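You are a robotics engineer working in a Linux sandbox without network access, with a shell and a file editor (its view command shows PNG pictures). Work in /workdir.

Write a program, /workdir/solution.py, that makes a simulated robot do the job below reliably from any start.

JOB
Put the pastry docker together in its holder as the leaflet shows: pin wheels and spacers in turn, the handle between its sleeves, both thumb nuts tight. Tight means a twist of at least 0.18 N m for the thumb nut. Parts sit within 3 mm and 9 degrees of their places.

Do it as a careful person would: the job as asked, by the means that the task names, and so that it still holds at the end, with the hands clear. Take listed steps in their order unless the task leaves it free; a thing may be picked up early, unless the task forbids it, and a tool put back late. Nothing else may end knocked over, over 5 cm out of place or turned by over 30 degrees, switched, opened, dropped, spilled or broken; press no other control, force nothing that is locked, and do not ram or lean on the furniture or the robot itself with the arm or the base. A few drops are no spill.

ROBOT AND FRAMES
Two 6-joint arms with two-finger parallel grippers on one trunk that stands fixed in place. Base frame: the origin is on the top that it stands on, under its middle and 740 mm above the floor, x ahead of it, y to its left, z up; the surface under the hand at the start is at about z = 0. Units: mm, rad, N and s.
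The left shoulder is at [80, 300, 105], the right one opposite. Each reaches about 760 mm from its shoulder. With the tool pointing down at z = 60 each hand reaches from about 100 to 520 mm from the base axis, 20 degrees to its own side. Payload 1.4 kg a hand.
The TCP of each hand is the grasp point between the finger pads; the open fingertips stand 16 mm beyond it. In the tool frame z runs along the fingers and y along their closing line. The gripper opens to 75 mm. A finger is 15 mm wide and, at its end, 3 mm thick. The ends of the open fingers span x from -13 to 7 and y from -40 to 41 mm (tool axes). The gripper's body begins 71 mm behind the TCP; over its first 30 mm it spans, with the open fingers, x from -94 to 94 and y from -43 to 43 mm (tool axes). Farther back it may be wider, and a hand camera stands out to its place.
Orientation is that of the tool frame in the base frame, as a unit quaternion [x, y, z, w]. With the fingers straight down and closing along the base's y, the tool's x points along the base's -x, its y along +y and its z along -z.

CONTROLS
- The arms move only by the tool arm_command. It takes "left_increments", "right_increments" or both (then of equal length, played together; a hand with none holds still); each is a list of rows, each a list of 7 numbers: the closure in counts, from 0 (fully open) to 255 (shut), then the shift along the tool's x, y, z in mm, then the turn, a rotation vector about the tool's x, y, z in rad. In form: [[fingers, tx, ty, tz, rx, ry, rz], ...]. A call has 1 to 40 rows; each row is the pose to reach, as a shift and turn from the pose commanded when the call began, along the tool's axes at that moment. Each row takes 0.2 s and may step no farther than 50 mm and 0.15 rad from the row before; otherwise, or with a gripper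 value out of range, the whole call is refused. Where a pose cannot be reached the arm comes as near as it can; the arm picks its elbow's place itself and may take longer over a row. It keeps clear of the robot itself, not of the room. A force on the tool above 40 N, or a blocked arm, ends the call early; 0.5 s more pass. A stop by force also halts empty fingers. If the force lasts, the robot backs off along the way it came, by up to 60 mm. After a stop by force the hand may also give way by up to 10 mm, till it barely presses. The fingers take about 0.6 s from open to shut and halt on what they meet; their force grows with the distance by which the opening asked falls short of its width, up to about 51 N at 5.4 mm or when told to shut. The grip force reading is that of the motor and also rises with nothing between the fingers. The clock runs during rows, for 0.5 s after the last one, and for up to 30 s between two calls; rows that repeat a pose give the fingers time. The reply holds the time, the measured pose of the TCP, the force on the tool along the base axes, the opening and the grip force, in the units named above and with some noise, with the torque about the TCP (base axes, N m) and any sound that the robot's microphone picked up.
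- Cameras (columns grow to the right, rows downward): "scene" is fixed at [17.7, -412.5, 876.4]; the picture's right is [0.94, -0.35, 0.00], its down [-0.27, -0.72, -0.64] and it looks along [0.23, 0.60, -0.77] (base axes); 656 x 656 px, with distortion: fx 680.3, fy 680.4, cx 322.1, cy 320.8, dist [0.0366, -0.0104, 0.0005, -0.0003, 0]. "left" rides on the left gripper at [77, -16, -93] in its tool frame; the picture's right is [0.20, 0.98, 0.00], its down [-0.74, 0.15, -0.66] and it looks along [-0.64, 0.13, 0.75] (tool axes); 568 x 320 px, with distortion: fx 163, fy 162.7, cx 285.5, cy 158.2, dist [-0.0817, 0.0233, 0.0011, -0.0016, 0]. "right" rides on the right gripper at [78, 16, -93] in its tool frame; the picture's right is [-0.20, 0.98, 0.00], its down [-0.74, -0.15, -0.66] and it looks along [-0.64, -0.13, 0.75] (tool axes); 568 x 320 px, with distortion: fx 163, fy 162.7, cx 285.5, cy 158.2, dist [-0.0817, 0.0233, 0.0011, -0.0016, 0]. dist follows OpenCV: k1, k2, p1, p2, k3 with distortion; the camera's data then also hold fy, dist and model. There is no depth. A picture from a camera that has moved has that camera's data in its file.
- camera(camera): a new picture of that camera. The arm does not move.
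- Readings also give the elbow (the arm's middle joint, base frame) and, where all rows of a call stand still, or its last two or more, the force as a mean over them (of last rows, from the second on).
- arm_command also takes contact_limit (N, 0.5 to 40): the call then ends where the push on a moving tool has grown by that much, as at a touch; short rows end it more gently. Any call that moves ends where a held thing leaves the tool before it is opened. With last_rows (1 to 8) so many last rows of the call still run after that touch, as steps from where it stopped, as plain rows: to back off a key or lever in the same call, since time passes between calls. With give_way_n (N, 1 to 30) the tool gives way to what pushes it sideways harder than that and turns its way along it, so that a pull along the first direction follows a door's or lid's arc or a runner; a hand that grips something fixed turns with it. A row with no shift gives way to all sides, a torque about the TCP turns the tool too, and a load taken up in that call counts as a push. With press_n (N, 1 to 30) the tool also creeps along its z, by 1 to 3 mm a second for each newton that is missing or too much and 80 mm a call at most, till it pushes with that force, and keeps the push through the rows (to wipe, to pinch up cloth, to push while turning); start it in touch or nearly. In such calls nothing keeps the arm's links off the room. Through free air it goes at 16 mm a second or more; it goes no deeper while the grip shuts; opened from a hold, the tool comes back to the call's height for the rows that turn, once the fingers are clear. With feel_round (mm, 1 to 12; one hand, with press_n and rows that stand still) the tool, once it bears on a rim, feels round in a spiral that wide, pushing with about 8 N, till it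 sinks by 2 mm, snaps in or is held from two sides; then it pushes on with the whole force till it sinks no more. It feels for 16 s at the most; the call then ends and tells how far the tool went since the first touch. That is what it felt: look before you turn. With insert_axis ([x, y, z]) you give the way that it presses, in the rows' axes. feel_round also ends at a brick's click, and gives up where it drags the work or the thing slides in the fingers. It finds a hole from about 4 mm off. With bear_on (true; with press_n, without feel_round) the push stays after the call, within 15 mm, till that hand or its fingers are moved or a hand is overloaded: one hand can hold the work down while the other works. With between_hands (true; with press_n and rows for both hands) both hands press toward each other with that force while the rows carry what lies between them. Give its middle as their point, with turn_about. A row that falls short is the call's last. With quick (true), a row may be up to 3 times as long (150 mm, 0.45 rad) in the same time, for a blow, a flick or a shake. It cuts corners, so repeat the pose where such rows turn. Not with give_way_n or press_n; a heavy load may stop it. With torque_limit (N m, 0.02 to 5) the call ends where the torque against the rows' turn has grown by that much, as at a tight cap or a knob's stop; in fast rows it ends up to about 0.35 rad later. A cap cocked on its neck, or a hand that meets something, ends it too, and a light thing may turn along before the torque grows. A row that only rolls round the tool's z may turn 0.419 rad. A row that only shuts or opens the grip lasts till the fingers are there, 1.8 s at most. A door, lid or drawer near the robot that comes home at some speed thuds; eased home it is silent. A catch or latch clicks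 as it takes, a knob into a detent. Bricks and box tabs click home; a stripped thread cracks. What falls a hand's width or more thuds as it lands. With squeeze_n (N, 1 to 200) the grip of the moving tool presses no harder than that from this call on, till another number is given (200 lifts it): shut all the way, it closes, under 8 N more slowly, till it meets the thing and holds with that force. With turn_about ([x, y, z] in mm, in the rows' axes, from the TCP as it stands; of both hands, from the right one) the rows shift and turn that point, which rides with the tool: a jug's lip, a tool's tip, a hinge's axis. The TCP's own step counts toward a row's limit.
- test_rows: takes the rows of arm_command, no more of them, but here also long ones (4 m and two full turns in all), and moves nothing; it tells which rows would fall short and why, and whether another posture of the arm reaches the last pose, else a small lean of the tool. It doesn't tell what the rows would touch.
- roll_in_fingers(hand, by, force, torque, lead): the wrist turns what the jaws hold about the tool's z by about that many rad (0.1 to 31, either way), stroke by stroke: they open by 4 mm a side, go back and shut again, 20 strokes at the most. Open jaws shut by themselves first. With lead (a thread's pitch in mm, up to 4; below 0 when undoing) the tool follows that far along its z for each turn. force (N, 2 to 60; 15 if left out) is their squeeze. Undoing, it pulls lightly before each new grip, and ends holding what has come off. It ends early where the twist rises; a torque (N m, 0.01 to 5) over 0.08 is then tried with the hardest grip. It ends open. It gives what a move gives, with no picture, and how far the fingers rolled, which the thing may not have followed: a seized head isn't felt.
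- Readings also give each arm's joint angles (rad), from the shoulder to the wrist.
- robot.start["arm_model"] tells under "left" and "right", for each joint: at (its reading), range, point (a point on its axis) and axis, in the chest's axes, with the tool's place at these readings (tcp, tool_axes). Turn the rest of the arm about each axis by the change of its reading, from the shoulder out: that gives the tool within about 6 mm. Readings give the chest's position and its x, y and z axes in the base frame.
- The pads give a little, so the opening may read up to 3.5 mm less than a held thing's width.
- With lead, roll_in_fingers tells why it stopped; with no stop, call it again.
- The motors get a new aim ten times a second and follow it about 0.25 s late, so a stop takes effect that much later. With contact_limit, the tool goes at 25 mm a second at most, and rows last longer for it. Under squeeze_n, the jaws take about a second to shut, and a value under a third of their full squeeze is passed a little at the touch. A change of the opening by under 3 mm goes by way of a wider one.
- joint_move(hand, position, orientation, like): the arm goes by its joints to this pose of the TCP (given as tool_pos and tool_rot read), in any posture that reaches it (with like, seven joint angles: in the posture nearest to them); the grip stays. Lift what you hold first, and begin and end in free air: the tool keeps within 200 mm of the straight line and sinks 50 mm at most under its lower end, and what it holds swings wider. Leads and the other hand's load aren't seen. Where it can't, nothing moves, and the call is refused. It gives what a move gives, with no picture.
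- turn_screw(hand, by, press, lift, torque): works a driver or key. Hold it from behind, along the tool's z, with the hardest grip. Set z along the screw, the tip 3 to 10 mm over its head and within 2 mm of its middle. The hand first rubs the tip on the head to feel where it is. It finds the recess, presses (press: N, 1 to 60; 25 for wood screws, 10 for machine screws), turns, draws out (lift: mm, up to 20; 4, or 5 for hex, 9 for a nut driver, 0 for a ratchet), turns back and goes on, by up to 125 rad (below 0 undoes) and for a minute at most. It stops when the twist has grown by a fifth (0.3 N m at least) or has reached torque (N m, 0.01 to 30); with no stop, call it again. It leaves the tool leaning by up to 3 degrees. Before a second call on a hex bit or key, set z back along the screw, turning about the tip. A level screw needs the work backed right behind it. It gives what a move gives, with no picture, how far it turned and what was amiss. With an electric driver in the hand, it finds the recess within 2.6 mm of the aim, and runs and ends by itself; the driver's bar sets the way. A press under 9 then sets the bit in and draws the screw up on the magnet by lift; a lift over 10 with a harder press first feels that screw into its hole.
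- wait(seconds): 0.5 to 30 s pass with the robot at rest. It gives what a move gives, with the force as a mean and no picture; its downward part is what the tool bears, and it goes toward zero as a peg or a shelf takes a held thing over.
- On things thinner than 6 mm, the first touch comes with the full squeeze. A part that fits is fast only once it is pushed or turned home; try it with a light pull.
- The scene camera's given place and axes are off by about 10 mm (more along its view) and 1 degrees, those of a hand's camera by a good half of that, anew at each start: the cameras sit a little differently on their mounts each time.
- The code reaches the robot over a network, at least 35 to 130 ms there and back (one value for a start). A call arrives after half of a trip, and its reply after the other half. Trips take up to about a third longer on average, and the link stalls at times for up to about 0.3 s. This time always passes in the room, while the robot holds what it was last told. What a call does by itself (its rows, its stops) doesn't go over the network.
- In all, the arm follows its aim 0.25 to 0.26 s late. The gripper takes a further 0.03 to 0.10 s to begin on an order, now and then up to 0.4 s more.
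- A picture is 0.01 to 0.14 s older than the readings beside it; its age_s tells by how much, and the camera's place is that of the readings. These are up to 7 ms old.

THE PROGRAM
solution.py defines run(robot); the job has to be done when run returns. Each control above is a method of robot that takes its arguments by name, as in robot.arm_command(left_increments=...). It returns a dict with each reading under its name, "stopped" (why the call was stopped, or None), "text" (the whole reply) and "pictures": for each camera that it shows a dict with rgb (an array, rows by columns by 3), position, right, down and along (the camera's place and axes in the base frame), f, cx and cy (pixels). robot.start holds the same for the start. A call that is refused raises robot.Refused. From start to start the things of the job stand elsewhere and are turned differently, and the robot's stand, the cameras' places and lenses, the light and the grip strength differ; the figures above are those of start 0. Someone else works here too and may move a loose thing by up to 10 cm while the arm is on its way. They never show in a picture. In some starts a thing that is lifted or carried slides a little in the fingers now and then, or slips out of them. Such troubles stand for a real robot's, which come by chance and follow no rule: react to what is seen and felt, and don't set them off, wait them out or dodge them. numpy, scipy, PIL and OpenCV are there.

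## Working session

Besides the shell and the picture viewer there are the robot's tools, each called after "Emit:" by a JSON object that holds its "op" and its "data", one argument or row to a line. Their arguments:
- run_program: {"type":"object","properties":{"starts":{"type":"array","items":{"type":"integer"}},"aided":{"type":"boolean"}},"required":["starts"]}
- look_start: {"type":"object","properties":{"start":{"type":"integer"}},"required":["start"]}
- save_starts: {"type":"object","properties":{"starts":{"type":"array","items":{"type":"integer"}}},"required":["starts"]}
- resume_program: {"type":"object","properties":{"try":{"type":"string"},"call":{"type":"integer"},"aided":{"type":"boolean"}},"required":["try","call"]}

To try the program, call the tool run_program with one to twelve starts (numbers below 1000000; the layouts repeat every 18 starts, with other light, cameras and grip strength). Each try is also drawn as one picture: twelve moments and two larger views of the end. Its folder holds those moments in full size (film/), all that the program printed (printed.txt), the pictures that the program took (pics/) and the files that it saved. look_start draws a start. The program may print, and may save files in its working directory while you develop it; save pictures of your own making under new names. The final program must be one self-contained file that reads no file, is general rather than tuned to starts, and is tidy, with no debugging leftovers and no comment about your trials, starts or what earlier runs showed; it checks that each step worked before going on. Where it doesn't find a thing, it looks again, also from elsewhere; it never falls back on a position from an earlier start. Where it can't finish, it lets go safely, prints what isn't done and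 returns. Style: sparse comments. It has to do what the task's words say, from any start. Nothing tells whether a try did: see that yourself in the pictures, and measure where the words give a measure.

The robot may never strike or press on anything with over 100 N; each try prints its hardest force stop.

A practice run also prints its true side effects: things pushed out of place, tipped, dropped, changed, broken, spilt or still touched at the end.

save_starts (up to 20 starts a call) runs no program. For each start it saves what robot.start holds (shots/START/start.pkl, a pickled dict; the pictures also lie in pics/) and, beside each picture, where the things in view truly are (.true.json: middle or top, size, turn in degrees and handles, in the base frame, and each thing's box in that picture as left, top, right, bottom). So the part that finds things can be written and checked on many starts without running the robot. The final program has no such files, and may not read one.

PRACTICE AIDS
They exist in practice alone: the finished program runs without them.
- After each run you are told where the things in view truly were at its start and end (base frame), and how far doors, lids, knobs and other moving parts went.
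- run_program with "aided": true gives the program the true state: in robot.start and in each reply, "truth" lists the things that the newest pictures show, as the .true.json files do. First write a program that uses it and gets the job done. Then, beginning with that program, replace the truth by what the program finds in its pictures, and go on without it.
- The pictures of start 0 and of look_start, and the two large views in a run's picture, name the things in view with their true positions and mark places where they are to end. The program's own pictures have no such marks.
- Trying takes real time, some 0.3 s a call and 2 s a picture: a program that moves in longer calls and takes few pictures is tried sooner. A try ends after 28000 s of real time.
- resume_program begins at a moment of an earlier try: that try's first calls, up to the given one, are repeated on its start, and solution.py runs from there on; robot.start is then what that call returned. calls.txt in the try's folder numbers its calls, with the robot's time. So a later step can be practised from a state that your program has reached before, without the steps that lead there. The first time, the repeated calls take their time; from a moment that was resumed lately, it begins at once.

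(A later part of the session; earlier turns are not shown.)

```bash
cd /workdir; cat src/c_view.py src/d_shapes.py
```

```text
# Pictures

BLUE, BLACK, RED, PALE = range(4)
FINGERTIP = np.array([4.3, 1.66, 15.7])


def hand_bodies(opening):
    """The corners of the two fingers and of the palm, in the tool frame."""
    finger = np.array([[4, 0, 16.5], [4, 3.5, 16.5], [7.5, 0, 10], [7.5, 4.5, 10], [7.5, 0, -58],
                       [7.5, 26, -58], [-85, 0, -58], [-85, 32, -58]]) + [0, opening / 2, 0]
    return finger, finger * [1, -1, 1], grid([-94, 8], [-80, -30, 30, 80], [-62, -130]).T


class View:
    """A hand camera's picture, with the posture it was taken in and what was seen in it."""

    def __init__(self, arm, picture):
        self.arm, self.opening = arm, arm.opening
        self.posture = arm.chain.solve(camera_pose(picture) @ inv(arm.drawn_mount))
        self.pose = arm.camera(self.posture)[0]
        self.slack = np.zeros(6)
        self.sightings = {}
        self.focal = np.array([picture["f"], picture.get("fy", picture["f"])])
        self.centre = np.array([picture["cx"], picture["cy"]])
        self.distortion = np.array(picture["dist"], float)
        self.rgb = picture["rgb"]
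        self.size = np.array(self.rgb.shape[1::-1])
        self.cover_hand()
        pixels, seen = self.locate(grid(range(120, 460, 10), range(-400, 400, 10), [0]).T)
        colours = self.sample(self.rgb, pixels[None])[0][seen]
        colours = colours if len(colours) > 30 else self.rgb[:60].reshape(-1, 3)
        self.wood = np.median(colours, 0).astype(np.float32)

    def image(self):
        return cv2.GaussianBlur(self.rgb.astype(np.float32), (0, 0), 0.6)

    def without(self, bodies):
        """Which pixels are clear of these convex bodies, given in the camera's frame."""
        hidden = np.pad(np.zeros(self.size[::-1] - 2, np.uint8), 1, constant_values=1)
        for body in bodies:
            pixels = self.project(body[body[:, Z] > 1]).clip(-2000, 2000).round().astype(np.int32)
            if len(pixels) > 2:
                cv2.fillConvexPoly(hidden, cv2.convexHull(pixels), 1)
        return cv2.dilate(hidden, np.ones((7, 7))) == 0

    def cover_hand(self, load=()):
        back = inv(self.arm.mount)
        self.clear = self.without([apply(back, body) for body in [*hand_bodies(self.opening), *load]])

    def project(self, points):
        """Pixels of points given in the camera's frame."""
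        depth = np.maximum(points[..., Z], 1e-3)
        x, y = np.clip(points[..., X] / depth, -4, 4), np.clip(points[..., Y] / depth, -4, 4)
        k1, k2, p1, p2, k3 = self.distortion.tolist()
        r2 = x * x + y * y
        gain = 1 + r2 * (k1 + r2 * (k2 + r2 * k3)) + 2 * (p1 * y + p2 * x)
        return np.stack([x * gain + p2 * r2, y * gain + p1 * r2], -1) * self.focal + self.centre

    def shows(self, pixels):
        column, row = np.moveaxis(np.clip(pixels.round(), 0, self.size - 1).astype(int), -1, 0)
        return self.clear[row, column]

    def locate(self, points):
        points = apply(inv(self.pose), points)
        pixels = self.project(points)
        return pixels, self.shows(pixels) & (points[..., Z] > 10)

    def ground(self, pixels, height):
        lens = np.column_stack([np.diag([*self.focal, 0])[:, :2], [*self.centre, 1]])
        flat = cv2.undistortPointsIter(np.reshape(pixels, (-1, 1, 2)).astype(float), lens,
                                       self.distortion, None, None, (3, 40, 1e-6))[:, 0]
        rays = np.column_stack([flat, np.ones(len(flat))]) @ self.pose[:3, :3].T
        return self.pose[:3, 3] + rays * (height - self.pose[Z, 3]) / np.minimum(rays[:, Z:], -0.01)

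    def residuals(self, points, sighting):
        """How far camera-frame points lie from their seen edges, and what motion changes that."""
        pixels = self.project(points + np.vstack([np.zeros(3), 0.01 * np.eye(3)])[:, None])
        slopes = ((pixels[1:] - pixels[0]) * sighting[:, 5:7]).sum(-1).T / 0.01
        misses = ((sighting[:, 3:5] - pixels[0]) * sighting[:, 5:7]).sum(1)
        return misses, np.hstack([slopes, np.cross(points, slopes)])

    @staticmethod
    def sample(image, pixels, method=cv2.INTER_LINEAR):
        return cv2.remap(image, pixels.astype(np.float32), None, method, None, cv2.BORDER_REPLICATE)

    def field(self):
        """Edge strength, 0 to 1, as a complex number with twice the angle of the edge's normal."""
        image = np.log(self.image + 20)
        slope = (cv2.Sobel(image, -1, 1, 0) + 1j * cv2.Sobel(image, -1, 0, 1)) / 8
        field = (slope * slope).sum(2).astype(np.complex64)
        field /= np.abs(field) + 0.008
        return cv2.GaussianBlur(field.real, (0, 0), 0.7) + 1j * cv2.GaussianBlur(field.imag, (0, 0), 0.7)

    def outline(self, thing, others=()):
        """Points of the thing's edges that this picture would show, their pixels and normals."""
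        place = inv(self.pose) @ thing.pose
        edges = thing.shape.visible(inv(place)[:3, 3])
        eye = self.pose[:3, 3]
        for other in others:
            if other is not thing and other.may_hide(thing, eye):
                back = inv(other.pose)
                points = apply(back @ thing.pose, edges[:, :3])
                edges = edges[~other.shape.hides(points, apply(back, eye))]
        points = apply(place, edges[:, :3])
        pixels = self.project(points)
        tangents = self.project(apply(place, edges[:, :3] + 0.05 * edges[:, 3:6])) - pixels
        normals = tangents[:, ::-1] * [1, -1] / (norm(tangents, axis=1, keepdims=True) + 1e-9)
        shown = np.flatnonzero(self.shows(pixels) & (points[:, Z] > 15))
        travelled = np.cumsum(np.minimum(norm(tangents[shown], axis=1) * edges[shown, 13] * 20, 3))
        pitch = max(1.5, travelled.max(initial=0) / 160)
        shown = shown[np.diff(travelled // pitch, prepend=0) > 0]
        return np.hstack([edges[shown, :3], pixels[shown], normals[shown]])

    def agreement(self, outline, poses):
        """How well the outline, moved to each pose, lies on edges of the picture."""
        points = apply((inv(self.pose) @ poses).astype(np.float32), outline[:, :3])
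        column, row = np.moveaxis(np.clip(self.project(points) + 0.5, 0, self.size - 1).astype(int), -1, 0)
        return (self.field[row, column] * (outline[:, 5] - 1j * outline[:, 6]) ** 2).real.sum(1)

    def sighting(self, outline, radius):
        """The outline moved onto the picture's edges within this radius, with a weight for each."""
        offsets = np.arange(-2 * radius - 2, 2 * radius + 2.1, 0.5)
        across = outline[:, None, 3:5] + offsets[:, None] * outline[:, None, 5:7]
        profile = self.sample(self.image, across, cv2.INTER_CUBIC)
        slope = norm(profile[:, 2:] - profile[:, :-2], axis=2)
        before, here, after = slope[:, :-2], slope[:, 1:-1], slope[:, 2:]
        peak = (here >= before) & (here > after) & (here > 7)
        places = offsets[2:-2] + peak * (before - after) / np.minimum(before - 2 * here + after, -1e-6) / 4
        scores = peak * np.minimum(here, 60) ** 0.7 * np.exp(-(places / radius) ** 2)
        best = np.arange(len(outline)), scores.argmax(1)
        weights = np.sqrt(peak[best] * np.minimum(here[best] / 25, 1))
        pixels = outline[:, 3:5] + places[best][:, None] * outline[:, 5:7]
        return np.column_stack([outline[:, :3], pixels, outline[:, 5:7], weights])

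    def tones(self):
        """How blue, black, red and pale each pixel is beside the wood of the table, 0 to 1."""
        red, green, blue = np.moveaxis(np.log((self.image + 10) / (self.wood + 10)), -1, 0)
        cool = blue - red
        unshaded = np.maximum((cool - 0.05) / 0.2, (-1 - red) / 0.3)
        tones = [np.minimum((cool - 0.8) / 0.3, (-0.2 - red) / 0.3),
                 np.min([(-0.65 - red) / 0.4, (1.15 - cool) / 0.2, unshaded], 0),
                 (red - green - 0.35) / 0.3,
                 np.minimum((cool - 0.15) / 0.2, (red + 0.8) / 0.3)]
        return np.clip(np.stack(tones, -1), 0, 1)

    def blobs(self):
        """Tone and middle pixel of each small thing that lies whole and near in the picture."""
        tones, blobs = self.tones(), []
        tones[..., PALE] *= cv2.dilate(tones[..., BLUE], np.ones((7, 7))) < 0.3
        for tone, least, most in ((BLUE, 150, 1000), (BLACK, 250, 2600), (RED, 1500, 5000),
                                  (PALE, 900, 3000)):
            patch = (tones[..., tone] > 0.5).astype(np.uint8)
            for rim in cv2.findContours(patch, cv2.RETR_EXTERNAL, cv2.CHAIN_APPROX_NONE)[0]:
                if len(rim) < 14 or not self.shows(rim).all():
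                    continue
                spots = self.ground(rim, 10)
                reach = norm(spots.mean(0) - self.pose[:3, 3])
                area = cv2.contourArea(spots[:, :2].astype(np.float32))
                if least < area < most and reach < 2.1 * self.pose[Z, 3] and spots[:, X].max() < 500:
                    moments = cv2.moments(rim)
                    blobs.append((tone, np.array([moments["m10"], moments["m01"]]) / moments["m00"]))
        return blobs


def point_sighting(point, pixel, spread):
    """Rows of (point on the thing, pixel, normal of the edge, weight) for one seen point."""
    return np.array([[*point, *pixel, *normal, 1 / spread] for normal in np.eye(2)])


def fingertips(views):
    """A sighting of both fingertips from pictures that share their opening."""
    view = views[0]
    light = np.percentile([each.image[..., 0] / each.wood[0] for each in views], 75, axis=0)
    back, rows = inv(view.arm.mount), []
    for side in (-1, 1):
        tip = (FINGERTIP + [0, view.opening / 2, 0]) * [1, side, 1]
        guess, behind = view.project(apply(back, [tip, tip - [0, 0, 5]]))
        ahead = (guess - behind) / norm(guess - behind)
        aside = np.array([-ahead[1], ahead[0]])
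        along, across = np.mgrid[-45:36:0.25, -24:24:0.25]
        window = guess + along[..., None] * ahead + across[..., None] * aside
        patch = view.sample(light.astype(np.float32), window, cv2.INTER_CUBIC)
        level = (np.percentile(patch, 3) + np.median(patch[-60:])) / 2
        labels = cv2.connectedComponents((patch < level).astype(np.uint8))[1]
        inside = labels == np.bincount(labels[:, 56:-56].ravel(), minlength=2)[1:].argmax() + 1
        end = along[inside].max(initial=-45)
        if -35 < end < 35:
            pixel = guess + end * ahead + across[inside & (along > end - 2)].mean() * aside
            rows.append(point_sighting(tip, pixel, 0.5))
    return np.vstack(rows + [np.zeros((0, 8))])


# The parts

def circle(diameter, corners=24, x=0.0):
    angles = (np.arange(corners) + 0.5) * 2 * np.pi / corners
    return np.column_stack([np.cos(angles), np.sin(angles)]) * diameter / 2 + [x, 0]


def rectangle(length, width, radius=0.0, x=0.0):
    corners = circle(2 * radius, 20 if radius else 4)
    return corners + np.sign(circle(1, len(corners))) * [length / 2 - radius, width / 2 - radius] + [x, 0]


class Shape:
    """Convex solids, and edge points: place, tangent, two face normals, sharpness, length."""

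    def __init__(self):
        self.edges = np.zeros((0, 14))
        self.solids, self.bodies = [], []

    def add_edges(self, starts, ends, one, other, sharp):
        lengths = norm(ends - starts, axis=1, keepdims=True)
        counts = np.maximum((lengths / 1.5).round(), 1)
        rows = np.hstack(np.broadcast_arrays(starts, (ends - starts) / lengths, one, other))
        rows = np.column_stack([rows, np.broadcast_to(sharp, len(rows)), lengths / counts])
        rows = np.repeat(rows, counts[:, 0].astype(int), 0)
        steps = np.concatenate([np.arange(count) + 0.5 for count in counts[:, 0]])
        rows[:, :3] += rows[:, 3:6] * rows[:, 13:] * steps[:, None]
        self.edges = np.vstack([self.edges, rows])

    def prism(self, base, low, high, place=np.eye(4), top=None, rims=(True, True)):
        """rims: for the lower and upper rim, whether it is sharp, or None if it is no edge."""
        lower = apply(place, np.insert(base, 2, low, 1))
        upper = apply(place, np.insert(base if top is None else top, 2, high, 1))
        normals = np.cross(np.roll(lower, -1, 0) - lower, upper - lower)
        normals /= norm(normals, axis=1, keepdims=True)
        for rim, facing, sharp in zip((lower, upper), (-1, 1), rims):
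            if sharp is not None:
                self.add_edges(rim, np.roll(rim, -1, 0), normals, facing * place[:3, Z], sharp)
        self.add_edges(lower, upper, normals, np.roll(normals, 1, 0), len(base) == 4)
        return self.solid(np.vstack([lower, upper]))

    def solid(self, corners):
        self.bodies.append(corners)
        self.solids.append(np.unique(ConvexHull(corners).equations.round(5), axis=0))
        return self

    def hole(self, rim, *faces):
        for height, facing in zip(faces, (1, -1)):
            corners = np.insert(rim, 2, height, 1)
            self.add_edges(corners, np.roll(corners, -1, 0), [0, 0, facing], [0, 0, facing], True)
        return self

    def join(self, other, place):
        vectors = (other.edges[:, 3:12].reshape(-1, 3) @ place[:3, :3].T).reshape(-1, 9)
        edges = np.hstack([apply(place, other.edges[:, :3]), vectors, other.edges[:, 12:]])
        self.edges = np.vstack([self.edges, edges])
        for body in other.bodies:
            self.solid(apply(place, body))
        return self

    def hides(self, points, eye):
        planes = np.vstack(self.solids)
        firsts = np.cumsum([0] + [len(solid) for solid in self.solids[:-1]])
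        rate = (eye - points) @ planes[:, :3].T + 1e-9
        crossing = -(points @ planes[:, :3].T + planes[:, 3] + 0.25) / rate
        enters = np.maximum.reduceat(np.where(rate < 0, crossing, 0), firsts, 1)
        leaves = np.minimum.reduceat(np.where(rate > 0, crossing, 1), firsts, 1)
        return (np.maximum(enters, 0) < np.minimum(leaves, 1)).any(1)

    def visible(self, eye):
        rays = eye - self.edges[:, :3]
        rays /= norm(rays, axis=1, keepdims=True)
        one, other = (rays * self.edges[:, 6:9]).sum(1), (rays * self.edges[:, 9:12]).sum(1)
        edges = self.edges[(one * other < 0) | (self.edges[:, 12] * np.minimum(one, other) > 0.1)]
        return edges[~self.hides(edges[:, :3], eye)]

    def corners(self):
        corners = np.vstack(self.bodies)
        return corners[ConvexHull(corners).vertices]

    def centre(self):
        return (self.corners.min(0) + self.corners.max(0)) / 2

    def radius(self):
        return norm(self.corners - self.centre, axis=1).max()


AXLE, BAR = -28, 28
HOLDER_TOP, SHOULDER, STUD_TOP = 22, 127, 143
ALONG_X, ON_SIDE = spin(Y, np.pi / 2), spin(X, -np.pi / 2)
ON_BOARD = spin(Z, np.pi / 2) @ shift(0, -72, 24) @ ON_SIDE


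def ring_shape(diameter, bore, height, corners=24):
    return Shape().prism(circle(diameter, corners), 0, height).hole(circle(bore, 16), height, 0)


def wheel_shape():
    shape = ring_shape(34, 11.2, 14, 32)
    for pin in range(16):
        place = shift(z=7 + 3.5 * (-1) ** pin) @ spin(Z, pin * np.pi / 8) @ ALONG_X
        shape.prism(circle(4.4, 6), 17, 26.3, place, circle(2.9, 6), (None, False))
    return shape


def plate_shape():
    shape = Shape().prism(rectangle(86, 30, 8.5), 0, 5)
    return shape.hole(circle(6.6, 12, AXLE), 5, 0).hole(circle(6.6, 12, BAR), 5, 0)


def handle_shape():
    shape = Shape().prism(rectangle(22.5, 22.5), 0, 24).hole(rectangle(11.3, 11.3), 24, 0)
    profile = [(11.2, 15.5), (26, 15.6), (40, 22.9), (89, 24.8), (122, 24.6), (130, 17.6)]
    for (start, thin), (end, thick) in zip(profile, profile[1:]):
        shape.prism(circle(thin), start, end, shift(z=12.2) @ ALONG_X, circle(thick),
                    (None, False if end == 130 else None))
    return shape


def frame_shape():
    shape = Shape().prism(rectangle(86, 30, 8.5), 0, 5)
    shape.prism(circle(8.8, 20, AXLE), 5, SHOULDER).prism(rectangle(9.8, 9.8, 0, BAR), 5, SHOULDER)
    for x, foot in ((AXLE, 13.5), (BAR, 11)):
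        shape.prism(circle(5.6, 12, x), SHOULDER, STUD_TOP, rims=(None, True))
        shape.prism(circle(0.7 * foot, 16, x), -15, -11, top=circle(foot, 16, x), rims=(False, None))
        shape.prism(circle(foot, 16, x), -11, 0, rims=(None, True))
    return shape


def holder_shape():
    shape = Shape().prism(rectangle(120, 56, 8.3), 1, HOLDER_TOP, rims=(None, True))
    shape.hole(circle(17, 20, AXLE), HOLDER_TOP).hole(circle(13, 20, BAR), HOLDER_TOP)
    return shape.prism(rectangle(160, 20), 0, 2, rims=(False, False))


def rack_shape(length, width, rail, spacing, height):
    shape = Shape().prism(rectangle(length, width), 0, 4.5)
    for x in (-spacing / 2, spacing / 2):
        shape.prism(rectangle(6, rail, 0, x), 4.5, height)
    return shape


SHAPES = {"wheel": wheel_shape(), "spacer": ring_shape(21.8, 11.5, 12),
          "sleeve": ring_shape(22.5, 16, 48), "nut": ring_shape(25.6, 7, 14, 12),
          "handle": handle_shape(), "plate": plate_shape(), "frame": frame_shape(),
          "holder": holder_shape(), "board": rack_shape(118, 108, 100, 90, 19),
          "rack": rack_shape(76, 50, 38, 30, 13)}
SHAPES["laden board"] = Shape().join(SHAPES["board"], shift()).join(SHAPES["frame"], ON_BOARD)
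ROUND = ("wheel", "spacer", "sleeve", "nut")
```

```bash
cd /workdir; cat src/e_scene.py src/f_find.py
```

```text
# The scene

SAMPLES = np.random.default_rng(0).normal(size=(1200, 7)) * (np.arange(1200) > 0)[:, None]


def flat_play(pose, spread, turn, rise=0.05, tip=1e-3):
    """The play of a thing that lies on the table, in its own axes."""
    axes = block_diag(pose[:3, :3].T, pose[:3, :3].T)
    return axes * [spread, spread, rise, tip, tip, turn]


class Thing:
    """Something in the pictures. The columns of play are the ways it may differ from anchor."""

    def __init__(self, kind, pose, play):
        self.kind, self.shape = kind, SHAPES.get(kind)
        self.pose = self.anchor = pose
        self.play = play
        self.landmark = True
        self.support = 0

    @property
    def firmness(self):
        return inv(self.play @ self.play.T)

    @property
    def corners(self):
        return apply(self.pose, self.shape.corners)

    @property
    def middle(self):
        return apply(self.pose, self.shape.centre)

    @property
    def upright(self):
        return self.kind in ROUND and self.pose[Z, Z] > 0.8

    @property
    def bodies(self):
        bodies = [self.shape.corners] if self.kind in ("wheel", "handle") else self.shape.bodies
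        return [apply(self.pose, body) for body in bodies]

    @property
    def balls(self):
        points = apply(self.pose, self.shape.edges[:, :3])
        return np.insert(points[np.unique(points // 20, axis=0, return_index=True)[1]], 3, 5, 1)

    @property
    def blocks(self):
        if self.upright:
            corners = self.corners
            radius = norm(corners[:, :2] - self.middle[:2], axis=1).max()
            return [block(*self.middle[:2], corners[:, Z].max(), radius)]
        return [block_round(body) for body in self.bodies]

    def hold_at(self, pose, play):
        self.pose = self.anchor = pose
        self.play = play

    def may_hide(self, other, eye):
        near, far = self.middle - eye, other.middle - eye
        share = min(near @ far / (far @ far), 1)
        return norm(near - share * far) < self.shape.radius + share * other.shape.radius

    def search(self, views, others=(), count=400):
        """Moves the thing within its play to where its outline agrees best with the pictures."""
        best = np.zeros(self.play.shape[1])
        for scale, samples in ((1, count), (0.3, count // 3)):
            steps = best + scale * SAMPLES[:samples, :len(best)]
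            poses = self.anchor @ twist(steps @ self.play.T)
            outlines = [view.outline(self, others) for view in views]
            scores = sum(view.agreement(outline, poses) for view, outline in zip(views, outlines))
            scores = scores / (sum(map(len, outlines)) + 1) - 0.005 * (steps ** 2).sum(1)
            best, self.pose = steps[scores.argmax()], poses[scores.argmax()]
        return scores.max()

    def fit(self, views, others=(), radii=(2.5, 1.5, 1, 1)):
        """Fits the pose to the edges; gives the share of the outline that is then seen."""
        for radius in radii:
            hessian = self.firmness
            gradient = -hessian @ untwist(inv(self.anchor) @ self.pose)
            seen = [[0]]
            for view in views:
                outline = view.outline(self, others)
                if len(outline):
                    sighting, place = view.sighting(outline, radius), inv(view.pose) @ self.pose
                    misses, slopes = view.residuals(apply(place, sighting[:, :3]), sighting)
                    weights = sighting[:, 7] / (1 + (misses / radius) ** 2)
                    slopes = slopes @ adjoint(place) * weights[:, None]
                    hessian = hessian + slopes.T @ slopes
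                    gradient = gradient + slopes.T @ (misses * weights)
                    seen.append(sighting[:, 7] ** 2 * (np.abs(misses) < 0.7))
            self.pose = self.pose @ twist(np.linalg.solve(hessian, gradient))
        return np.concatenate(seen).mean()


class Scene:
    """Keeps the things and the arms' calibration in agreement with all pictures."""

    ARM_PLAY = np.r_[[1.5 * DEG] * 3, [2.5 * DEG] * 3, [3] * 3, [0.6 * DEG] * 2, [6, 6, 9], [DEG] * 3]

    def __init__(self, arms):
        self.arms = arms
        self.views, self.tips, self.things = [], [], []
        self.calibrated = False

    def adjust(self, views, rounds, tolerance):
        """Bundle adjustment of these views, the things in them and, at first, the calibration."""
        arms = [] if self.calibrated else self.arms
        things = list({thing: None for view in views for thing in view.sightings})
        sizes = [17] * len(arms) + [6] * len(things)
        columns = dict(zip(arms + things, np.split(np.arange(sum(sizes)), np.cumsum(sizes))))
        prior = block_diag(*[np.diag(self.ARM_PLAY ** -2) for _ in arms],
                           *[thing.firmness for thing in things])
        slacks = {}
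        for _ in range(rounds if things else 0):
            state = [arm.errors for arm in arms]
            state += [untwist(inv(thing.anchor) @ thing.pose) for thing in things]
            hessian, gradient = prior.copy(), -prior @ np.concatenate(state)
            for view, sighting in self.tips if arms else []:
                misses, slopes = view.residuals(apply(inv(view.arm.mount), sighting[:, :3]), sighting)
                slopes, used = -slopes * sighting[:, 7:], columns[view.arm][11:]
                hessian[np.ix_(used, used)] += slopes.T @ slopes
                gradient[used] += slopes.T @ (misses * sighting[:, 7])
            for view in views:
                if view.sightings:
                    used = np.concatenate([columns[key] for key in (view.arm, *view.sightings)
                                           if key in columns])
                    normal = self.view_equations(view, tolerance)
                    slack = np.linalg.solve(normal[:6, :6], normal[:6, 6:])
                    normal = normal[6:, 6:] - normal[6:, :6] @ slack
                    hessian[np.ix_(used, used)] += normal[:-1, :-1]
                    gradient[used] += normal[:-1, -1]
                    slacks[view] = slack, used
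            step = np.linalg.solve(hessian, gradient)
            for arm in arms:
                arm.errors = arm.errors + step[columns[arm]]
            for thing in things:
                thing.pose = thing.pose @ twist(step[columns[thing]])
            for view, (slack, used) in slacks.items():
                view.slack = slack @ np.r_[-step[used], 1]
        for view in views:
            view.slack = view.slack * (view in slacks)
            view.pose = view.arm.camera(view.posture)[0] @ twist(view.slack)

    def view_equations(self, view, tolerance):
        """Normal equations over the view's own slack, its arm's errors and the things in it."""
        pose, effects = view.arm.camera(view.posture)
        back = inv(pose @ twist(view.slack))
        sightings = list(view.sightings.values())
        owner = np.repeat(np.arange(len(sightings)), [len(each) for each in sightings])
        places = [back @ thing.pose for thing in view.sightings]
        points = np.vstack([apply(place, each[:, :3]) for place, each in zip(places, sightings)])
        misses, slopes = view.residuals(points, np.vstack(sightings))
        weights = np.vstack(sightings)[:, 7] / (1 + (misses / tolerance) ** 2)
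        rows = [-slopes] if self.calibrated else [-slopes, -slopes @ effects]
        rows += [slopes @ adjoint(place) * (owner == i)[:, None] for i, place in enumerate(places)]
        rows = np.column_stack(rows + [misses - slopes @ view.slack]) * weights[:, None]
        normal = rows.T @ rows
        normal[:6, :6] += inv(self.wobble(effects) @ self.wobble(effects).T)
        return normal

    @staticmethod
    def wobble(effects):
        """The ways in which a camera may stand off its calibrated pose."""
        return np.hstack([effects[:, :6] * 0.2 * DEG, np.diag([0.3] * 3 + [0.001] * 3)])

    def register(self, views, radii):
        """Adjusts to the edges of the known things."""
        for radius in radii:
            for view in views:
                view.sightings = {}
                for thing in self.things:
                    near = norm(thing.middle - view.pose[:3, 3]) < 560
                    if near and thing.landmark and view.locate(thing.corners)[1].mean() > 0.3:
                        outline = view.outline(thing, self.things)
                        if len(outline) > 12:
                            view.sightings[thing] = view.sighting(outline, radius)
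            self.adjust(views, 2, radius)

    def bootstrap(self):
        """A first calibration, from blobs of colour that several pictures show."""
        for arm in self.arms:
            for _ in range(3):
                rows = [view.residuals(apply(inv(arm.mount), sighting[:, :3]), sighting)
                        for view, sighting in self.tips if view.arm is arm]
                misses, slopes = map(np.concatenate, zip(*rows))
                arm.errors[11:14] -= np.linalg.lstsq(slopes[:, :3], misses, rcond=None)[0]
        for view in self.views:
            view.pose = view.arm.camera(view.posture)[0]
            view.cover_hand()
        blobs = [(view, *blob) for view in self.views for blob in view.blobs()]
        tones = np.array([tone for _, tone, _ in blobs])
        for radius in (45, 35, 25, 18, 12, 10):
            spots = np.array([view.ground(pixel, 10)[0] for view, _, pixel in blobs])
            distances = norm(spots[:, None] - spots, axis=2) + 1e3 * (tones[:, None] != tones)
            left = np.ones(len(blobs), bool)
            for view in self.views:
                view.sightings = {}
            while left.any():
                seed = np.argmax(np.exp(-2 * (distances / radius) ** 2) @ left * left)
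                group = [i for i in np.argsort(-distances[seed]) if left[i] and distances[seed, i] < radius]
                left[group] = False
                play = flat_play(np.eye(4), 50, 1e-3, 10 if tones[seed] == BLACK else 2)
                thing = Thing(None, shift(*spots[group].mean(0)), play)
                for i in group if len(group) > 1 else []:
                    blobs[i][0].sightings[thing] = point_sighting([0, 0, 0], blobs[i][2], 1.5)
            self.adjust(self.views, 3, radius / 4)


# Finding things

CELL = 2.5
MAP = np.stack(np.meshgrid(np.arange(60, 680, CELL), np.arange(-720, 900, CELL), 8.0,
                           indexing="ij"), -1)[:, :, 0]
COUNTS = {"holder": 1, "frame": 1, "plate": 1, "handle": 1, "wheel": 5, "spacer": 4,
          "sleeve": 2, "nut": 2}
TONES = {"spacer": BLUE, "sleeve": BLACK, "nut": BLACK, "handle": RED}
RESTS = {"wheel": [shift()], "holder": [shift()],
         "spacer": [shift(), shift(0, -6, 11) @ ON_SIDE],
         "sleeve": [shift(), shift(0, -24, 11.3) @ ON_SIDE],
         "nut": [shift(), shift(0, -7, 12.4) @ ON_SIDE],
         "handle": [shift(-59), shift(-59, -12, 12) @ ON_SIDE],
         "plate": [shift(z=13), shift()],
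         "frame": [shift(0, -64, 15) @ spin(X, -94.8 * DEG) @ spin(Z, turn) for turn in (0, np.pi)]}


def footprint(corners, size):
    rim = cv2.convexHull((corners[:, ::-1] * 16).round().astype(np.int32))
    return cv2.fillConvexPoly(np.zeros(size, np.float32), rim, 1, shift=4)


def grown(mask, cells):
    return cv2.dilate(mask, cv2.getStructuringElement(cv2.MORPH_ELLIPSE, (2 * cells + 1,) * 2))


def covered(things, cells):
    mask = np.zeros(MAP.shape[:2], np.float32)
    for thing in things:
        mask += footprint((thing.corners - MAP[0, 0])[:, :2] / CELL, mask.shape)
    return grown(mask, cells) > 0


def patches(mask):
    count, labels = cv2.connectedComponents(mask.astype(np.uint8))
    return [MAP[labels == label] for label in range(1, count)]


def best_views(views, thing, count=4):
    corners, middle = thing.corners, thing.middle
    sharpness = [view.locate(corners)[1].mean() ** 3 * view.pose[Z, 3]
                 / norm(view.pose[:3, 3] - middle) ** 2 for view in views]
    return [views[i] for i in np.argsort(sharpness)[::-1][:count]
            if sharpness[i] > max(0.4 * max(sharpness), 3e-4)]


def examine(kind, pose, views, others, spread=4.0, rise=0.05):
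    """A thing of this kind fitted near the pose, with the support that the pictures give it."""
    found = Thing(kind, pose, None)
    views = best_views(views, found) if len(views) > 1 else views
    turn = {"wheel": 0.15, "nut": 0.2}.get(kind, 1e-3) if found.upright else 0.02 * spread
    for phase in (0, 15 * DEG, 30 * DEG)[:(1 + 2 * (kind == "wheel")) * bool(views)]:
        thing = Thing(kind, pose @ spin(Z, phase), flat_play(pose, spread, turn, rise))
        thing.search(views, others)
        thing.support = thing.fit(views, others)
        found = max(found, thing, key=lambda each: each.support)
    return found


class TopMap:
    """The tones of the table top as a set of pictures shows it."""

    def __init__(self, views, tall=()):
        self.views = views
        self.tones = np.zeros(MAP.shape[:2] + (4,), np.float32)
        total = np.full(MAP.shape[:2], 1e-4, np.float32)
        for view in views:
            pixels, seen = view.locate(MAP)
            clear = view.without([apply(inv(view.pose), thing.corners) for thing in tall])
            weight = seen * (view.pose[Z, 3] / norm(MAP - view.pose[:3, 3], axis=2)) ** 5
            weight *= view.sample(clear.astype(np.float32), pixels)
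            self.tones += weight[..., None] * view.sample(view.tones(), pixels)
            total += weight
        self.tones /= total[..., None]
        self.well_seen = total > 0.015

    def leaflets(self):
        """Blocks for the leaflets, which stand at the back and lean away."""
        taken = (self.tones.sum(2) > 0.55).astype(np.uint8)
        closed = cv2.morphologyEx(taken, cv2.MORPH_CLOSE, np.ones((11, 11)))
        wide = cv2.morphologyEx(closed, cv2.MORPH_OPEN, np.ones((3, 75)))
        blocks = []
        for patch in patches(taken & grown(wide, 4)):
            if patch[:, X].max() > 620 and len(patch) > 1500:
                foot = patch[patch[:, X] < patch[:, X].min() + 45]
                yaw = (block_round(foot)[6] + np.pi / 4) % (np.pi / 2) - np.pi / 4
                foot = apply(spin(Z, -yaw), foot)
                (near, right, _), (_, left, _) = foot.min(0), foot.max(0)
                middle = apply(spin(Z, yaw), [near + 156, (left + right) / 2, 0])
                blocks.append(block(*middle[:2], 300, 0, 300, left - right + 6, yaw, 0.25))
        return blocks

    def clutter(self, things, blocks):
        """Blocks for whatever else stands on the table."""
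        taken = (self.tones.sum(2) > 0.45) & ~covered(things, 20) & (clearance(MAP[:, :, None], 0, blocks) > 45)
        taken = cv2.morphologyEx(taken.astype(np.uint8), cv2.MORPH_OPEN, np.ones((7, 7)))
        return [block_round(patch + [0, 0, 54]) for patch in patches(taken) if patch[:, X].max() > 130]

    def proposals(self, kind, rest, allowed):
        """Poses at which the map has the kind's tone and form, the best first."""
        corners, tones = apply(rest, SHAPES[kind].corners), self.tones[..., TONES.get(kind, PALE)]
        size = int(norm(corners[:, :2], axis=1).max() / CELL) + 8
        yaws = np.arange(0, np.pi, 4 if kind in ROUND and rest[Z, Z] > 0.9 else 10 * DEG)
        scores = []
        for yaw in yaws:
            rim, shape = apply(spin(Z, yaw), corners)[:, :2] / CELL, (2 * size + 1,) * 2
            whole = footprint(rim + size, shape)
            core = footprint(rim * 0.65 + size, shape) if kind == "wheel" else whole
            around = grown(whole, 6) - grown(whole, 2)
            scores.append(cv2.filter2D(tones, -1, core / core.sum() - 1.3 * around / around.sum()))
        best, yaws = np.max(scores, 0), yaws[np.argmax(scores, 0)]
        peaks = np.argwhere((best == cv2.dilate(best, np.ones((9, 9)))) & (best > 0.15) & allowed)
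        return [shift(*MAP[row, column, :2]) @ spin(Z, yaws[row, column])
                for row, column in sorted(peaks, key=lambda peak: -best[tuple(peak)])]

    def candidates(self, kind, count, allowed, things, fallen):
        found = []
        for rest in RESTS[kind] if fallen else RESTS[kind][:kind != "frame"]:
            for spot in self.proposals(kind, rest, allowed)[:count + (8 if kind in ROUND else 3)]:
                turns = {"handle": (0, np.pi), "frame": (0, np.pi),
                         "holder": (np.pi * (spot[Y, X] > 0),)}.get(kind, (0,))
                found += [examine(kind, spot @ spin(Z, turn) @ rest, self.views, things) for turn in turns]
        for spot in self.proposals("board", shift(), allowed)[:3 * (kind == "frame")]:
            boards = [examine("laden board", spot @ spin(Z, turn * np.pi / 2), self.views, things, 6)
                      for turn in range(4)]
            board = max(boards, key=lambda each: each.support)
            found.append(examine(kind, board.pose @ ON_BOARD, self.views, things, 1.5))
        return found

    def complete(self, things, kinds, blocks, fallen=False):
        """Adds to things those of these kinds that it lacks and the pictures show."""
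        open_ground = self.well_seen & (clearance(MAP[:, :, None], 0, blocks) > 5)
        for kind in kinds:
            missing = COUNTS[kind] - sum(thing.kind == kind for thing in things)
            rivals = [thing for thing in things if thing.kind in COUNTS]
            found = self.candidates(kind, missing, open_ground & ~covered(rivals, 1), things, fallen)
            taken = []
            for thing in sorted(found, key=lambda thing: -thing.support):
                alone = all(norm(thing.middle - other.middle) > 22 for other in taken)
                if alone and len(taken) < missing and thing.support > 0.42:
                    thing.hold_at(thing.pose, flat_play(thing.pose, 10, 0.1))
                    taken.append(thing)
            things += taken
```

```bash
cd /workdir; cat src/g_table.py; cat build.sh; cat dev/harness.py dev/tracing.py dev/r2.py; ls dev
```

```text
# The work place

INNER_STANCES = [(0, 210, 330, 15, 0, 70), (-5, 300, 340, 25, 0, 45), (0, 210, 330, 15, 0, 0),
                 (-10, 230, 360, 25, -30, 80), (-15, 310, 330, 20, -20, 95),
                 (-45, 260, 350, 20, -25, 90), (-50, 330, 350, 30, 0, 40), (-70, 220, 330, 15, 0, 0),
                 (-35, 190, 300, 5, 0, 0), (-68, 300, 350, 20, 25, -90),
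                 (-45, 330, 330, 20, 20, -95), (-25, 300, 330, 15, 25, -90),
                 (-20, 230, 360, 25, 30, -80)]
OUTER_STANCES = [(20, 230, 360, 25, -30, 80), (25, 300, 330, 15, -20, 90), (35, 200, 300, 5, 0, 0),
                 (55, 300, 330, 15, -25, 90), (70, 220, 330, 15, 0, 0), (85, 250, 350, 20, -25, 90)]


class Table(Scene):
    """Knows what stands where, and moves the arms among it to look."""

    def __init__(self, robot):
        self.link = Link(robot)
        super().__init__([Arm(self.link, side) for side in ("left", "right")])
        self.fixed = [block(930, 0, 900, 0, 1000, 3000, 0, 0.25)]
        self.footings = [block(*arm.chain.base[:2], 20, 0, 72, 200) for arm in self.arms]
        self.floor = 85
        self.sides = [-420, 420]
        self.active = None

    def obstacles(self, arm, without=()):
        blocks = [block(0, 0, 900, 30), block(0, 0, 70, 60), block(1190, 0, 900, 0, 1000, 3000)]
        for other in self.arms if arm is not None else []:
            blocks += other.blocks(other.rest) if other is not arm else []
        blocks += [block(0, side + np.sign(side) * 500, 900, 0, 3000, 1000) for side in self.sides]
        things = [each for thing in self.things if thing not in without for each in thing.blocks]
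        return blocks + self.footings + self.fixed + things

    def go(self, arm, posture, opening=None):
        if self.active not in (None, arm):
            self.park(self.active)
        self.active = arm
        arm.travel(posture, self.obstacles(arm) + [block(0, 0, self.floor, 0, 3000, 3000)], opening)

    def stances(self, arm, rows, room=12):
        """Those of the stances, mirrored to the arm's side, that are free."""
        mirror = [arm.outward, 1, 1, 1, arm.outward, arm.outward]
        postures = np.array([arm.chain.stance(*np.multiply(row, mirror)) for row in rows])
        return list(postures[arm.gap(postures, self.obstacles(arm), 75) > room])

    def park(self, arm):
        free = self.stances(arm, [(swing, 170, 340, 10, 0, 0) for swing in range(60, -21, -20)])
        if not free:
            raise Setback("no room to put the arm aside")
        self.go(arm, free[0])
        arm.rest, self.active = free[0], None

    def picture(self, arm):
        self.link.call("wait", seconds=0.6)
        return View(arm, self.link.call("camera", camera=arm.side)["pictures"][arm.side])

    def sweep(self, arm, postures):
        views = []
        for posture in postures:
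            with contextlib.suppress(Setback):
                self.go(arm, posture, (75, 30)[len(views) % 2])
                views.append(self.picture(arm))
        return views

    def missing(self):
        return [kind for kind, count in COUNTS.items()
                if sum(thing.kind == kind for thing in self.things) < count]

    def widen(self):
        """The arms may go a little beyond the outermost part: the walls are farther."""
        spots = np.array([thing.corners[:, Y].mean() for thing in self.things] + [0])
        self.sides = [min(self.sides[0], spots.min() - 200), max(self.sides[1], spots.max() + 125)]

    def take_stock(self, kinds):
        top = TopMap(self.views)
        leaflets = top.leaflets()
        top.complete(self.things, kinds, leaflets + self.footings)
        self.register(self.views, (2.5, 2, 1.5, 1))
        self.fixed = leaflets + top.clutter(self.things, leaflets + self.footings)
        self.widen()

    def survey(self):
        """Calibrates both arms and finds the parts, from pictures taken all over the table."""
        self.park(self.arms[0])
        for arm in self.arms[::-1]:
            views = self.sweep(arm, self.stances(arm, INNER_STANCES))
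            if len(views) < 8:
                raise Setback("the table could not be looked over")
            self.views += views
            self.tips += [(views[first], fingertips(views[first::2])) for first in (0, 1)]
        self.bootstrap()
        self.take_stock([kind for kind in COUNTS if kind not in ("frame", "plate")])
        self.things = []
        self.take_stock(COUNTS)
        visited = []
        for arm in self.arms * 3:
            outermost = max([thing.middle[Y] * arm.outward for thing in self.things], default=0)
            fresh = [posture for posture in self.stances(arm, OUTER_STANCES)
                     if not any(np.allclose(posture, other) for other in visited)]
            if fresh and (self.missing() or outermost > 480):
                visited += fresh
                self.views += self.sweep(arm, fresh)
                self.register(self.views, (3, 1.5))
                self.take_stock(self.missing())
        self.views, self.calibrated, self.floor = [], True, 0
        for thing in list(self.things):
            self.note(thing, thing.pose)
            if thing.kind in ("frame", "plate"):
                kind, seat = ("board", ON_BOARD) if thing.kind == "frame" else ("rack", shift(z=13))
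                pose = thing.pose @ inv(seat)
                self.things.append(Thing(kind, pose, flat_play(pose, 1.5, 0.02)))

    @staticmethod
    def note(thing, pose):
        thing.hold_at(pose, flat_play(pose, 0.6, 0.01))

    def look(self, arm, doubt=False):
        """A picture that fixes where the hand truly is, and how it holds its load."""
        view = self.picture(arm)
        if arm.load is not None:
            self.measure_load(view, arm.load, doubt)
            view.cover_hand(arm.load.bodies)
        self.register([view], (4, 2.5, 1.5, 1))
        arm.local = view.pose @ inv(arm.camera(view.posture)[0])
        return view

    @staticmethod
    def measure_load(view, load, doubt):
        """Fits the load near its last known hold, and farther off if that fails or is in doubt."""
        close = copy.copy(view)
        close.pose, close.clear = view.arm.mount, view.without([])
        hand = Thing(None, shift(), None)
        hand.shape = Shape()
        for body in hand_bodies(view.opening):
            hand.shape.solid(body)
        pads, own = adjoint(inv(load.pose) @ shift(z=9)), np.eye(6)[:, 5:]
        spins = {"wheel": 0.15, "nut": 0.03, "spacer": 1e-3, "sleeve": 1e-3}
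        best = None
        for slide, pivot in ((1.5, 0.04), (5, 0.2)):
            play = np.hstack([pads * [slide, 0.4, slide, 0.015, pivot, 0.015], own * spins.get(load.kind, 0)])
            trial = Thing(load.kind, load.pose, play)
            trial.search([close], [hand], 1200)
            trial.support = trial.fit([close], [hand])
            if best is None or trial.support > best.support + 0.06:
                best = trial
            if best.support > 0.38 and not doubt:
                break
        load.pose, load.support = best.pose, best.support

    def refind(self, thing, view):
        """Fits a thing anew near its known place; tells whether it is still there."""
        others = [other for other in self.things if other is not thing]
        found = max((examine(thing.kind, thing.pose, [view], others, spread) for spread in (2, 6)),
                    key=lambda each: each.support)
        thing.support = found.support
        if found.support > 0.4:
            self.note(thing, found.pose)
        return found.support > 0.4

    def tour(self, near):
        """Pictures from high up, taken one after the other, first those that show the spot near."""
        stops = [(arm, posture) for arm in self.arms if arm.load is None
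                 for posture in self.stances(arm, INNER_STANCES + OUTER_STANCES)]

        def distance(stop):
            camera = stop[0].camera(stop[1])[0]
            spot = camera[:3, 3] - camera[:3, Z] * camera[Z, 3] / min(camera[Z, Z], -0.7) / 2
            return norm((spot - near)[:2]) + 120 * (stop[0] is not self.active)

        while stops:
            arm, posture = stops.pop(np.argmin([distance(stop) for stop in stops]))
            with contextlib.suppress(Setback):
                self.go(arm, posture, 75)
                yield self.look(arm)

    def search(self, kind, near, views=()):
        """Looks for a thing that is gone from its place; tells whether it was found."""
        views, count, tour = list(views), len(self.things), self.tour(near)
        tall = [thing for thing in self.things if thing.middle[Z] > 30]
        while fresh := list(itertools.islice(tour, 2 if len(views) < 4 else 4)):
            views += fresh
            TopMap(views[-12:], tall).complete(self.things, [kind], self.fixed + self.footings, True)
            if len(self.things) > count:
                for thing in self.things[count:]:
                    self.note(thing, thing.pose)
                self.widen()
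                return True
        return False
#!/bin/bash
# usage: build.sh [final | tail.py]   -> dev/sol.py always; solution.py = sources (+ harness + trace + tail)
cd /workdir; cat src/[a-z]_*.py > dev/sol.py
if [ "$1" = final ]; then cp dev/sol.py solution.py; elif [ -n "$1" ]; then cat dev/sol.py dev/harness.py dev/tracing.py $1 > solution.py; fi


# ---- development harness (not part of the final program)
import pickle, time, traceback, sys, os
np.set_printoptions(precision=1, suppress=True, linewidth=200)
cv2.setNumThreads(1)
class Logged:
    def __init__(s, robot):
        s.robot, s.start, s.Refused = robot, robot.start, robot.Refused
        s.log = [('start', {}, s.strip(robot.start))]; s.last = robot.start; s.truth = robot.start.get('truth')
    def strip(s, r):
        r = dict(r)
        if r.get('pictures'): r['pictures'] = {k: {a: b for a, b in p.items() if a != 'rgb'} for k, p in r['pictures'].items()}
        return r
    def __getattr__(s, name):
        if name.startswith('__'): raise AttributeError(name)
        def call(**k):
            try: r = getattr(s.robot, name)(**k)
            except s.Refused as e:
                s.log.append((name, k, {'refused': str(e)})); raise
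            s.log.append((name, k, s.strip(r)))
            if 'left_tool_pos' in r: s.last = r
            return r
        return call
    def save(s): pickle.dump(s.log, open('log.pkl', 'wb'))
def logged(f):
    def run(robot):
        r = Logged(robot)
        try: f(r)
        finally: r.save()
    return run
class Pk(pickle.Pickler):
    def persistent_id(s, o):
        if isinstance(o, Logged): return ('robot', 0)
        if isinstance(o, type) and o.__module__ == Job.__module__ and globals().get(o.__name__) is o: return ('cls', o.__name__)
        if isinstance(o, Shape):
            for k, v in SHAPES.items():
                if v is o: return ('shape', k)
def checkpoint(job, name):
    t = job.table; tips, t.tips = t.tips, []
    t.link.reply = {k: v for k, v in t.link.reply.items() if k != 'pictures'}
    with open(f'ck_{name}.pkl', 'wb') as f: Pk(f).dump(job)
    t.tips = tips
def restore(path, robot):
    class U(pickle.Unpickler):
        def persistent_load(s, p): return robot if p[0] == 'robot' else globals()[p[1]] if p[0] == 'cls' else SHAPES[p[1]]
    return U(open(path, 'rb')).load()
def now(job): return '[%d %.0fs]' % (len(job.table.link.robot.log) - 1 + BASE[0], job.table.link.reply['time'])
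BASE = [0]
# ---- tracing
JOB = []; OUT = []
def say(*a):
    OUT.append(now(JOB[0]) + ' ' + ' '.join(str(x) for x in a)); open('trace.txt', 'a').write(OUT[-1] + '\n')
def qs(arm): return '%s%s' % (arm.side[0], np.degrees(arm.posture).round().astype(int).tolist())
def wrap(cls, name, before=None, after=None):
    f = cls.__dict__[name]; static = isinstance(f, staticmethod); f = f.__func__ if static else f
    def g(*a, **k):
        m = before(*a, **k) if before else None
        r = f(*a, **k)
        if after: after(r, m, *a, **k)
        return r
    setattr(cls, name, staticmethod(g) if static else g)
_init = Setback.__init__
def _sb(s, *a):
    _init(s, *a); fr = traceback.extract_stack()[:-1]
    if JOB: say('SETBACK', a[0], '<', '<'.join(f.name for f in fr[::-1] if f.name != 'g')[:70])
Setback.__init__ = _sb
LOOKS = []
def after_look(view, m, T, arm, doubt=False):
    d = untwist(inv(arm.stand @ arm.chain.tool(arm.posture + arm.errors[:6])) @ arm.tool()); s = ''
    if arm.load is not None:
        e = untwist(inv(m) @ arm.load.pose); s = 'load %s %.2f d%s %s w%.1f' % (arm.load.kind, arm.load.support, (arm.load.pose[:3, :3] @ e[:3]), np.degrees(e[3:]).round(), arm.opening)
    J = JOB[0]
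    if J.frame in view.sightings: s += ' frame %s' % (lambda e: '%s %s' % (e[:3], np.degrees(e[3:])))(untwist(inv(J.frame.anchor) @ J.frame.pose))
    say('  look', qs(arm), 'fix', d[:3], 'n%d' % len(view.sightings), s)
    LOOKS.append(dict(call=len(T.link.robot.log) - 1 + BASE[0], side=arm.side, pose=view.pose, mount=arm.mount, tool=arm.tool(), opening=arm.opening, load=arm.load and (arm.load.kind, arm.load.pose), things=[(t.kind, t.pose, t.landmark) for t in T.things]))
wrap(Table, 'look', lambda T, arm, doubt=False: arm.load and arm.load.pose, after_look)
wrap(Table, 'refind', lambda T, t, v: t.middle, lambda r, m, T, t, v: say('  refind', t.kind, r, '%.2f' % t.support, t.middle - m))
wrap(Table, 'search', lambda T, k, near, v=(): say('SEARCH', k, near), lambda r, m, T, *a: say('FOUND', r, T.things[-1].kind, T.things[-1].middle, T.things[-1].pose[2, :3], '%.2f' % T.things[-1].support))
wrap(Table, 'survey', None, lambda r, m, T: say('survey', T.missing(), np.round(T.sides), ' '.join('%s%.0f' % (t.kind[:2], t.support * 100) for t in T.things)))
wrap(Job, 'pick', lambda J, arm, part, tool: say('pick', part.kind, part.middle, arm.side, 'tilt %.0f' % np.degrees(np.arccos(-tool[2, 2]))), lambda r, m, J, arm, part, tool: say('  picked w%.1f' % arm.opening))
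wrap(Job, 'set_down', lambda J, arm, stop: say('set_down', stop.kind, stop.pose[:3, 3]))
wrap(Job, 'hold_out', lambda J, arm, stop: say('hold_out', stop.pose[:3, 3]))
wrap(Arm, 'sink', lambda a, g, *x: (a.over(g), len(a.link.robot.log)), lambda r, m, a, g, h, *x: say('  sink %.1f -> %.1f (aim %.1f)' % (m[0], r, h), x, (a.tool() - g)[:2, 3], 'n%d' % (len(a.link.robot.log) - m[1]), 'rz %.1f' % a.read_pose[2, 3], 'F', a.reading('contact_force'), 'w%.1f' % a.opening))
wrap(Job, 'approach', None, lambda r, m, arm, place, goal, off: say('  approach', np.round(off, 1), (arm.tool() - r)[:2, 3]))
wrap(Job, 'lower', None, lambda r, m, J, arm, goal: say('  lowered', (arm.tool() - goal)[:3, 3]))
wrap(Job, 'screw', lambda J, p: say('screw'), lambda r, m, J, p: say('  screwed %.2f' % p.turned))
wrap(Arm, 'swing', None, lambda r, m, a, axis, home, angle, *x, **k: None if k.get('quick') else say('  swing %.0f/%.0f' % (np.degrees(untwist(a.tool() @ inv(home))[5]), np.degrees(angle)), 'dz %.1f' % (a.tool() - home)[2, 3], 'rz %.1f' % a.read_pose[2, 3], 'T %.2f' % a.reading('wrist_torque')[2], 'w%.1f' % a.opening, (r or '')[:40]))
wrap(Job, 'confirm', None, lambda r, m, J, place: say('  confirm', place.kind, '%.2f' % place.part.support))
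def before_mount(J, place):
    say('=== step', J.done, place.kind); checkpoint(J, str(J.done))
wrap(Job, 'mount', before_mount)
_cmd = Arm.command
def _c(a, *x, **k):
    r = _cmd(a, *x, **k)
    for l in a.link.reply['text'].split('\n'):
        if JOB and ('out of reach' in l or 'heard' in l): say('NOTE', l[:160])
    return r
Arm.command = _c
def finish(robot):
    pickle.dump(LOOKS, open('looks.pkl', 'wb')); J = JOB[0]
    heard = [(i + BASE[0], x['text'].split('heard:')[1].split('\n')[0][:30]) for i, (n, k, x) in enumerate(robot.log) if 'heard:' in x.get('text', '')]
    print('done', J.done, now(J), 'cpu %.0f' % time.process_time(), 'heard', heard[:8]); print('\n'.join([l[:90] for l in OUT if 'SETBACK' in l][-4:]))
_run = run; _ji = Job.__init__
def _j(s, robot): _ji(s, robot); JOB.append(s)
Job.__init__ = _j
@logged
def run(robot):
    try: _run(robot)
    except Exception: traceback.print_exc(file=sys.stdout)
    finally: finish(robot)
D4.pkl
G.pkl
__pycache__
arm1.py
ba.py
ba0.pkl
ba1.pkl
ba2.py
cal1.py
cal12.pkl
cal2.py
cal3.py
cal4.py
ck.py
crops.py
d1.py
dry.py
e1.py
e10.py
e11.py
e12.py
e13.py
e14.py
e2.py
e3.py
e4.py
e5.py
e6.py
e7.py
e8.py
e9.py
ed.py
fing0.py
fing1.py
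harness.py
kin0.py
lay.py
lk.py
mont.py
off.py
ortho0.py
p1.py
p2.py
p3.py
p4.py
probe_lib.py
r1.py
r2.py
r3.py
r4.py
r5.py
resume.py
sol.py
t1.py
t10.py
t11.py
t12.py
t13.py
t14.py
t15.py
t16.py
t17.py
t18.py
t19.py
t2.py
t20.py
t21.py
t22.py
t23.py
t24.py
t25.py
t26.py
t27.py
t3.py
t30.py
t31.py
t32.py
t33.py
t4.py
t5.py
t6.py
t7.py
t8.py
t9.py
tail.py
tracing.py
vis0.py
```

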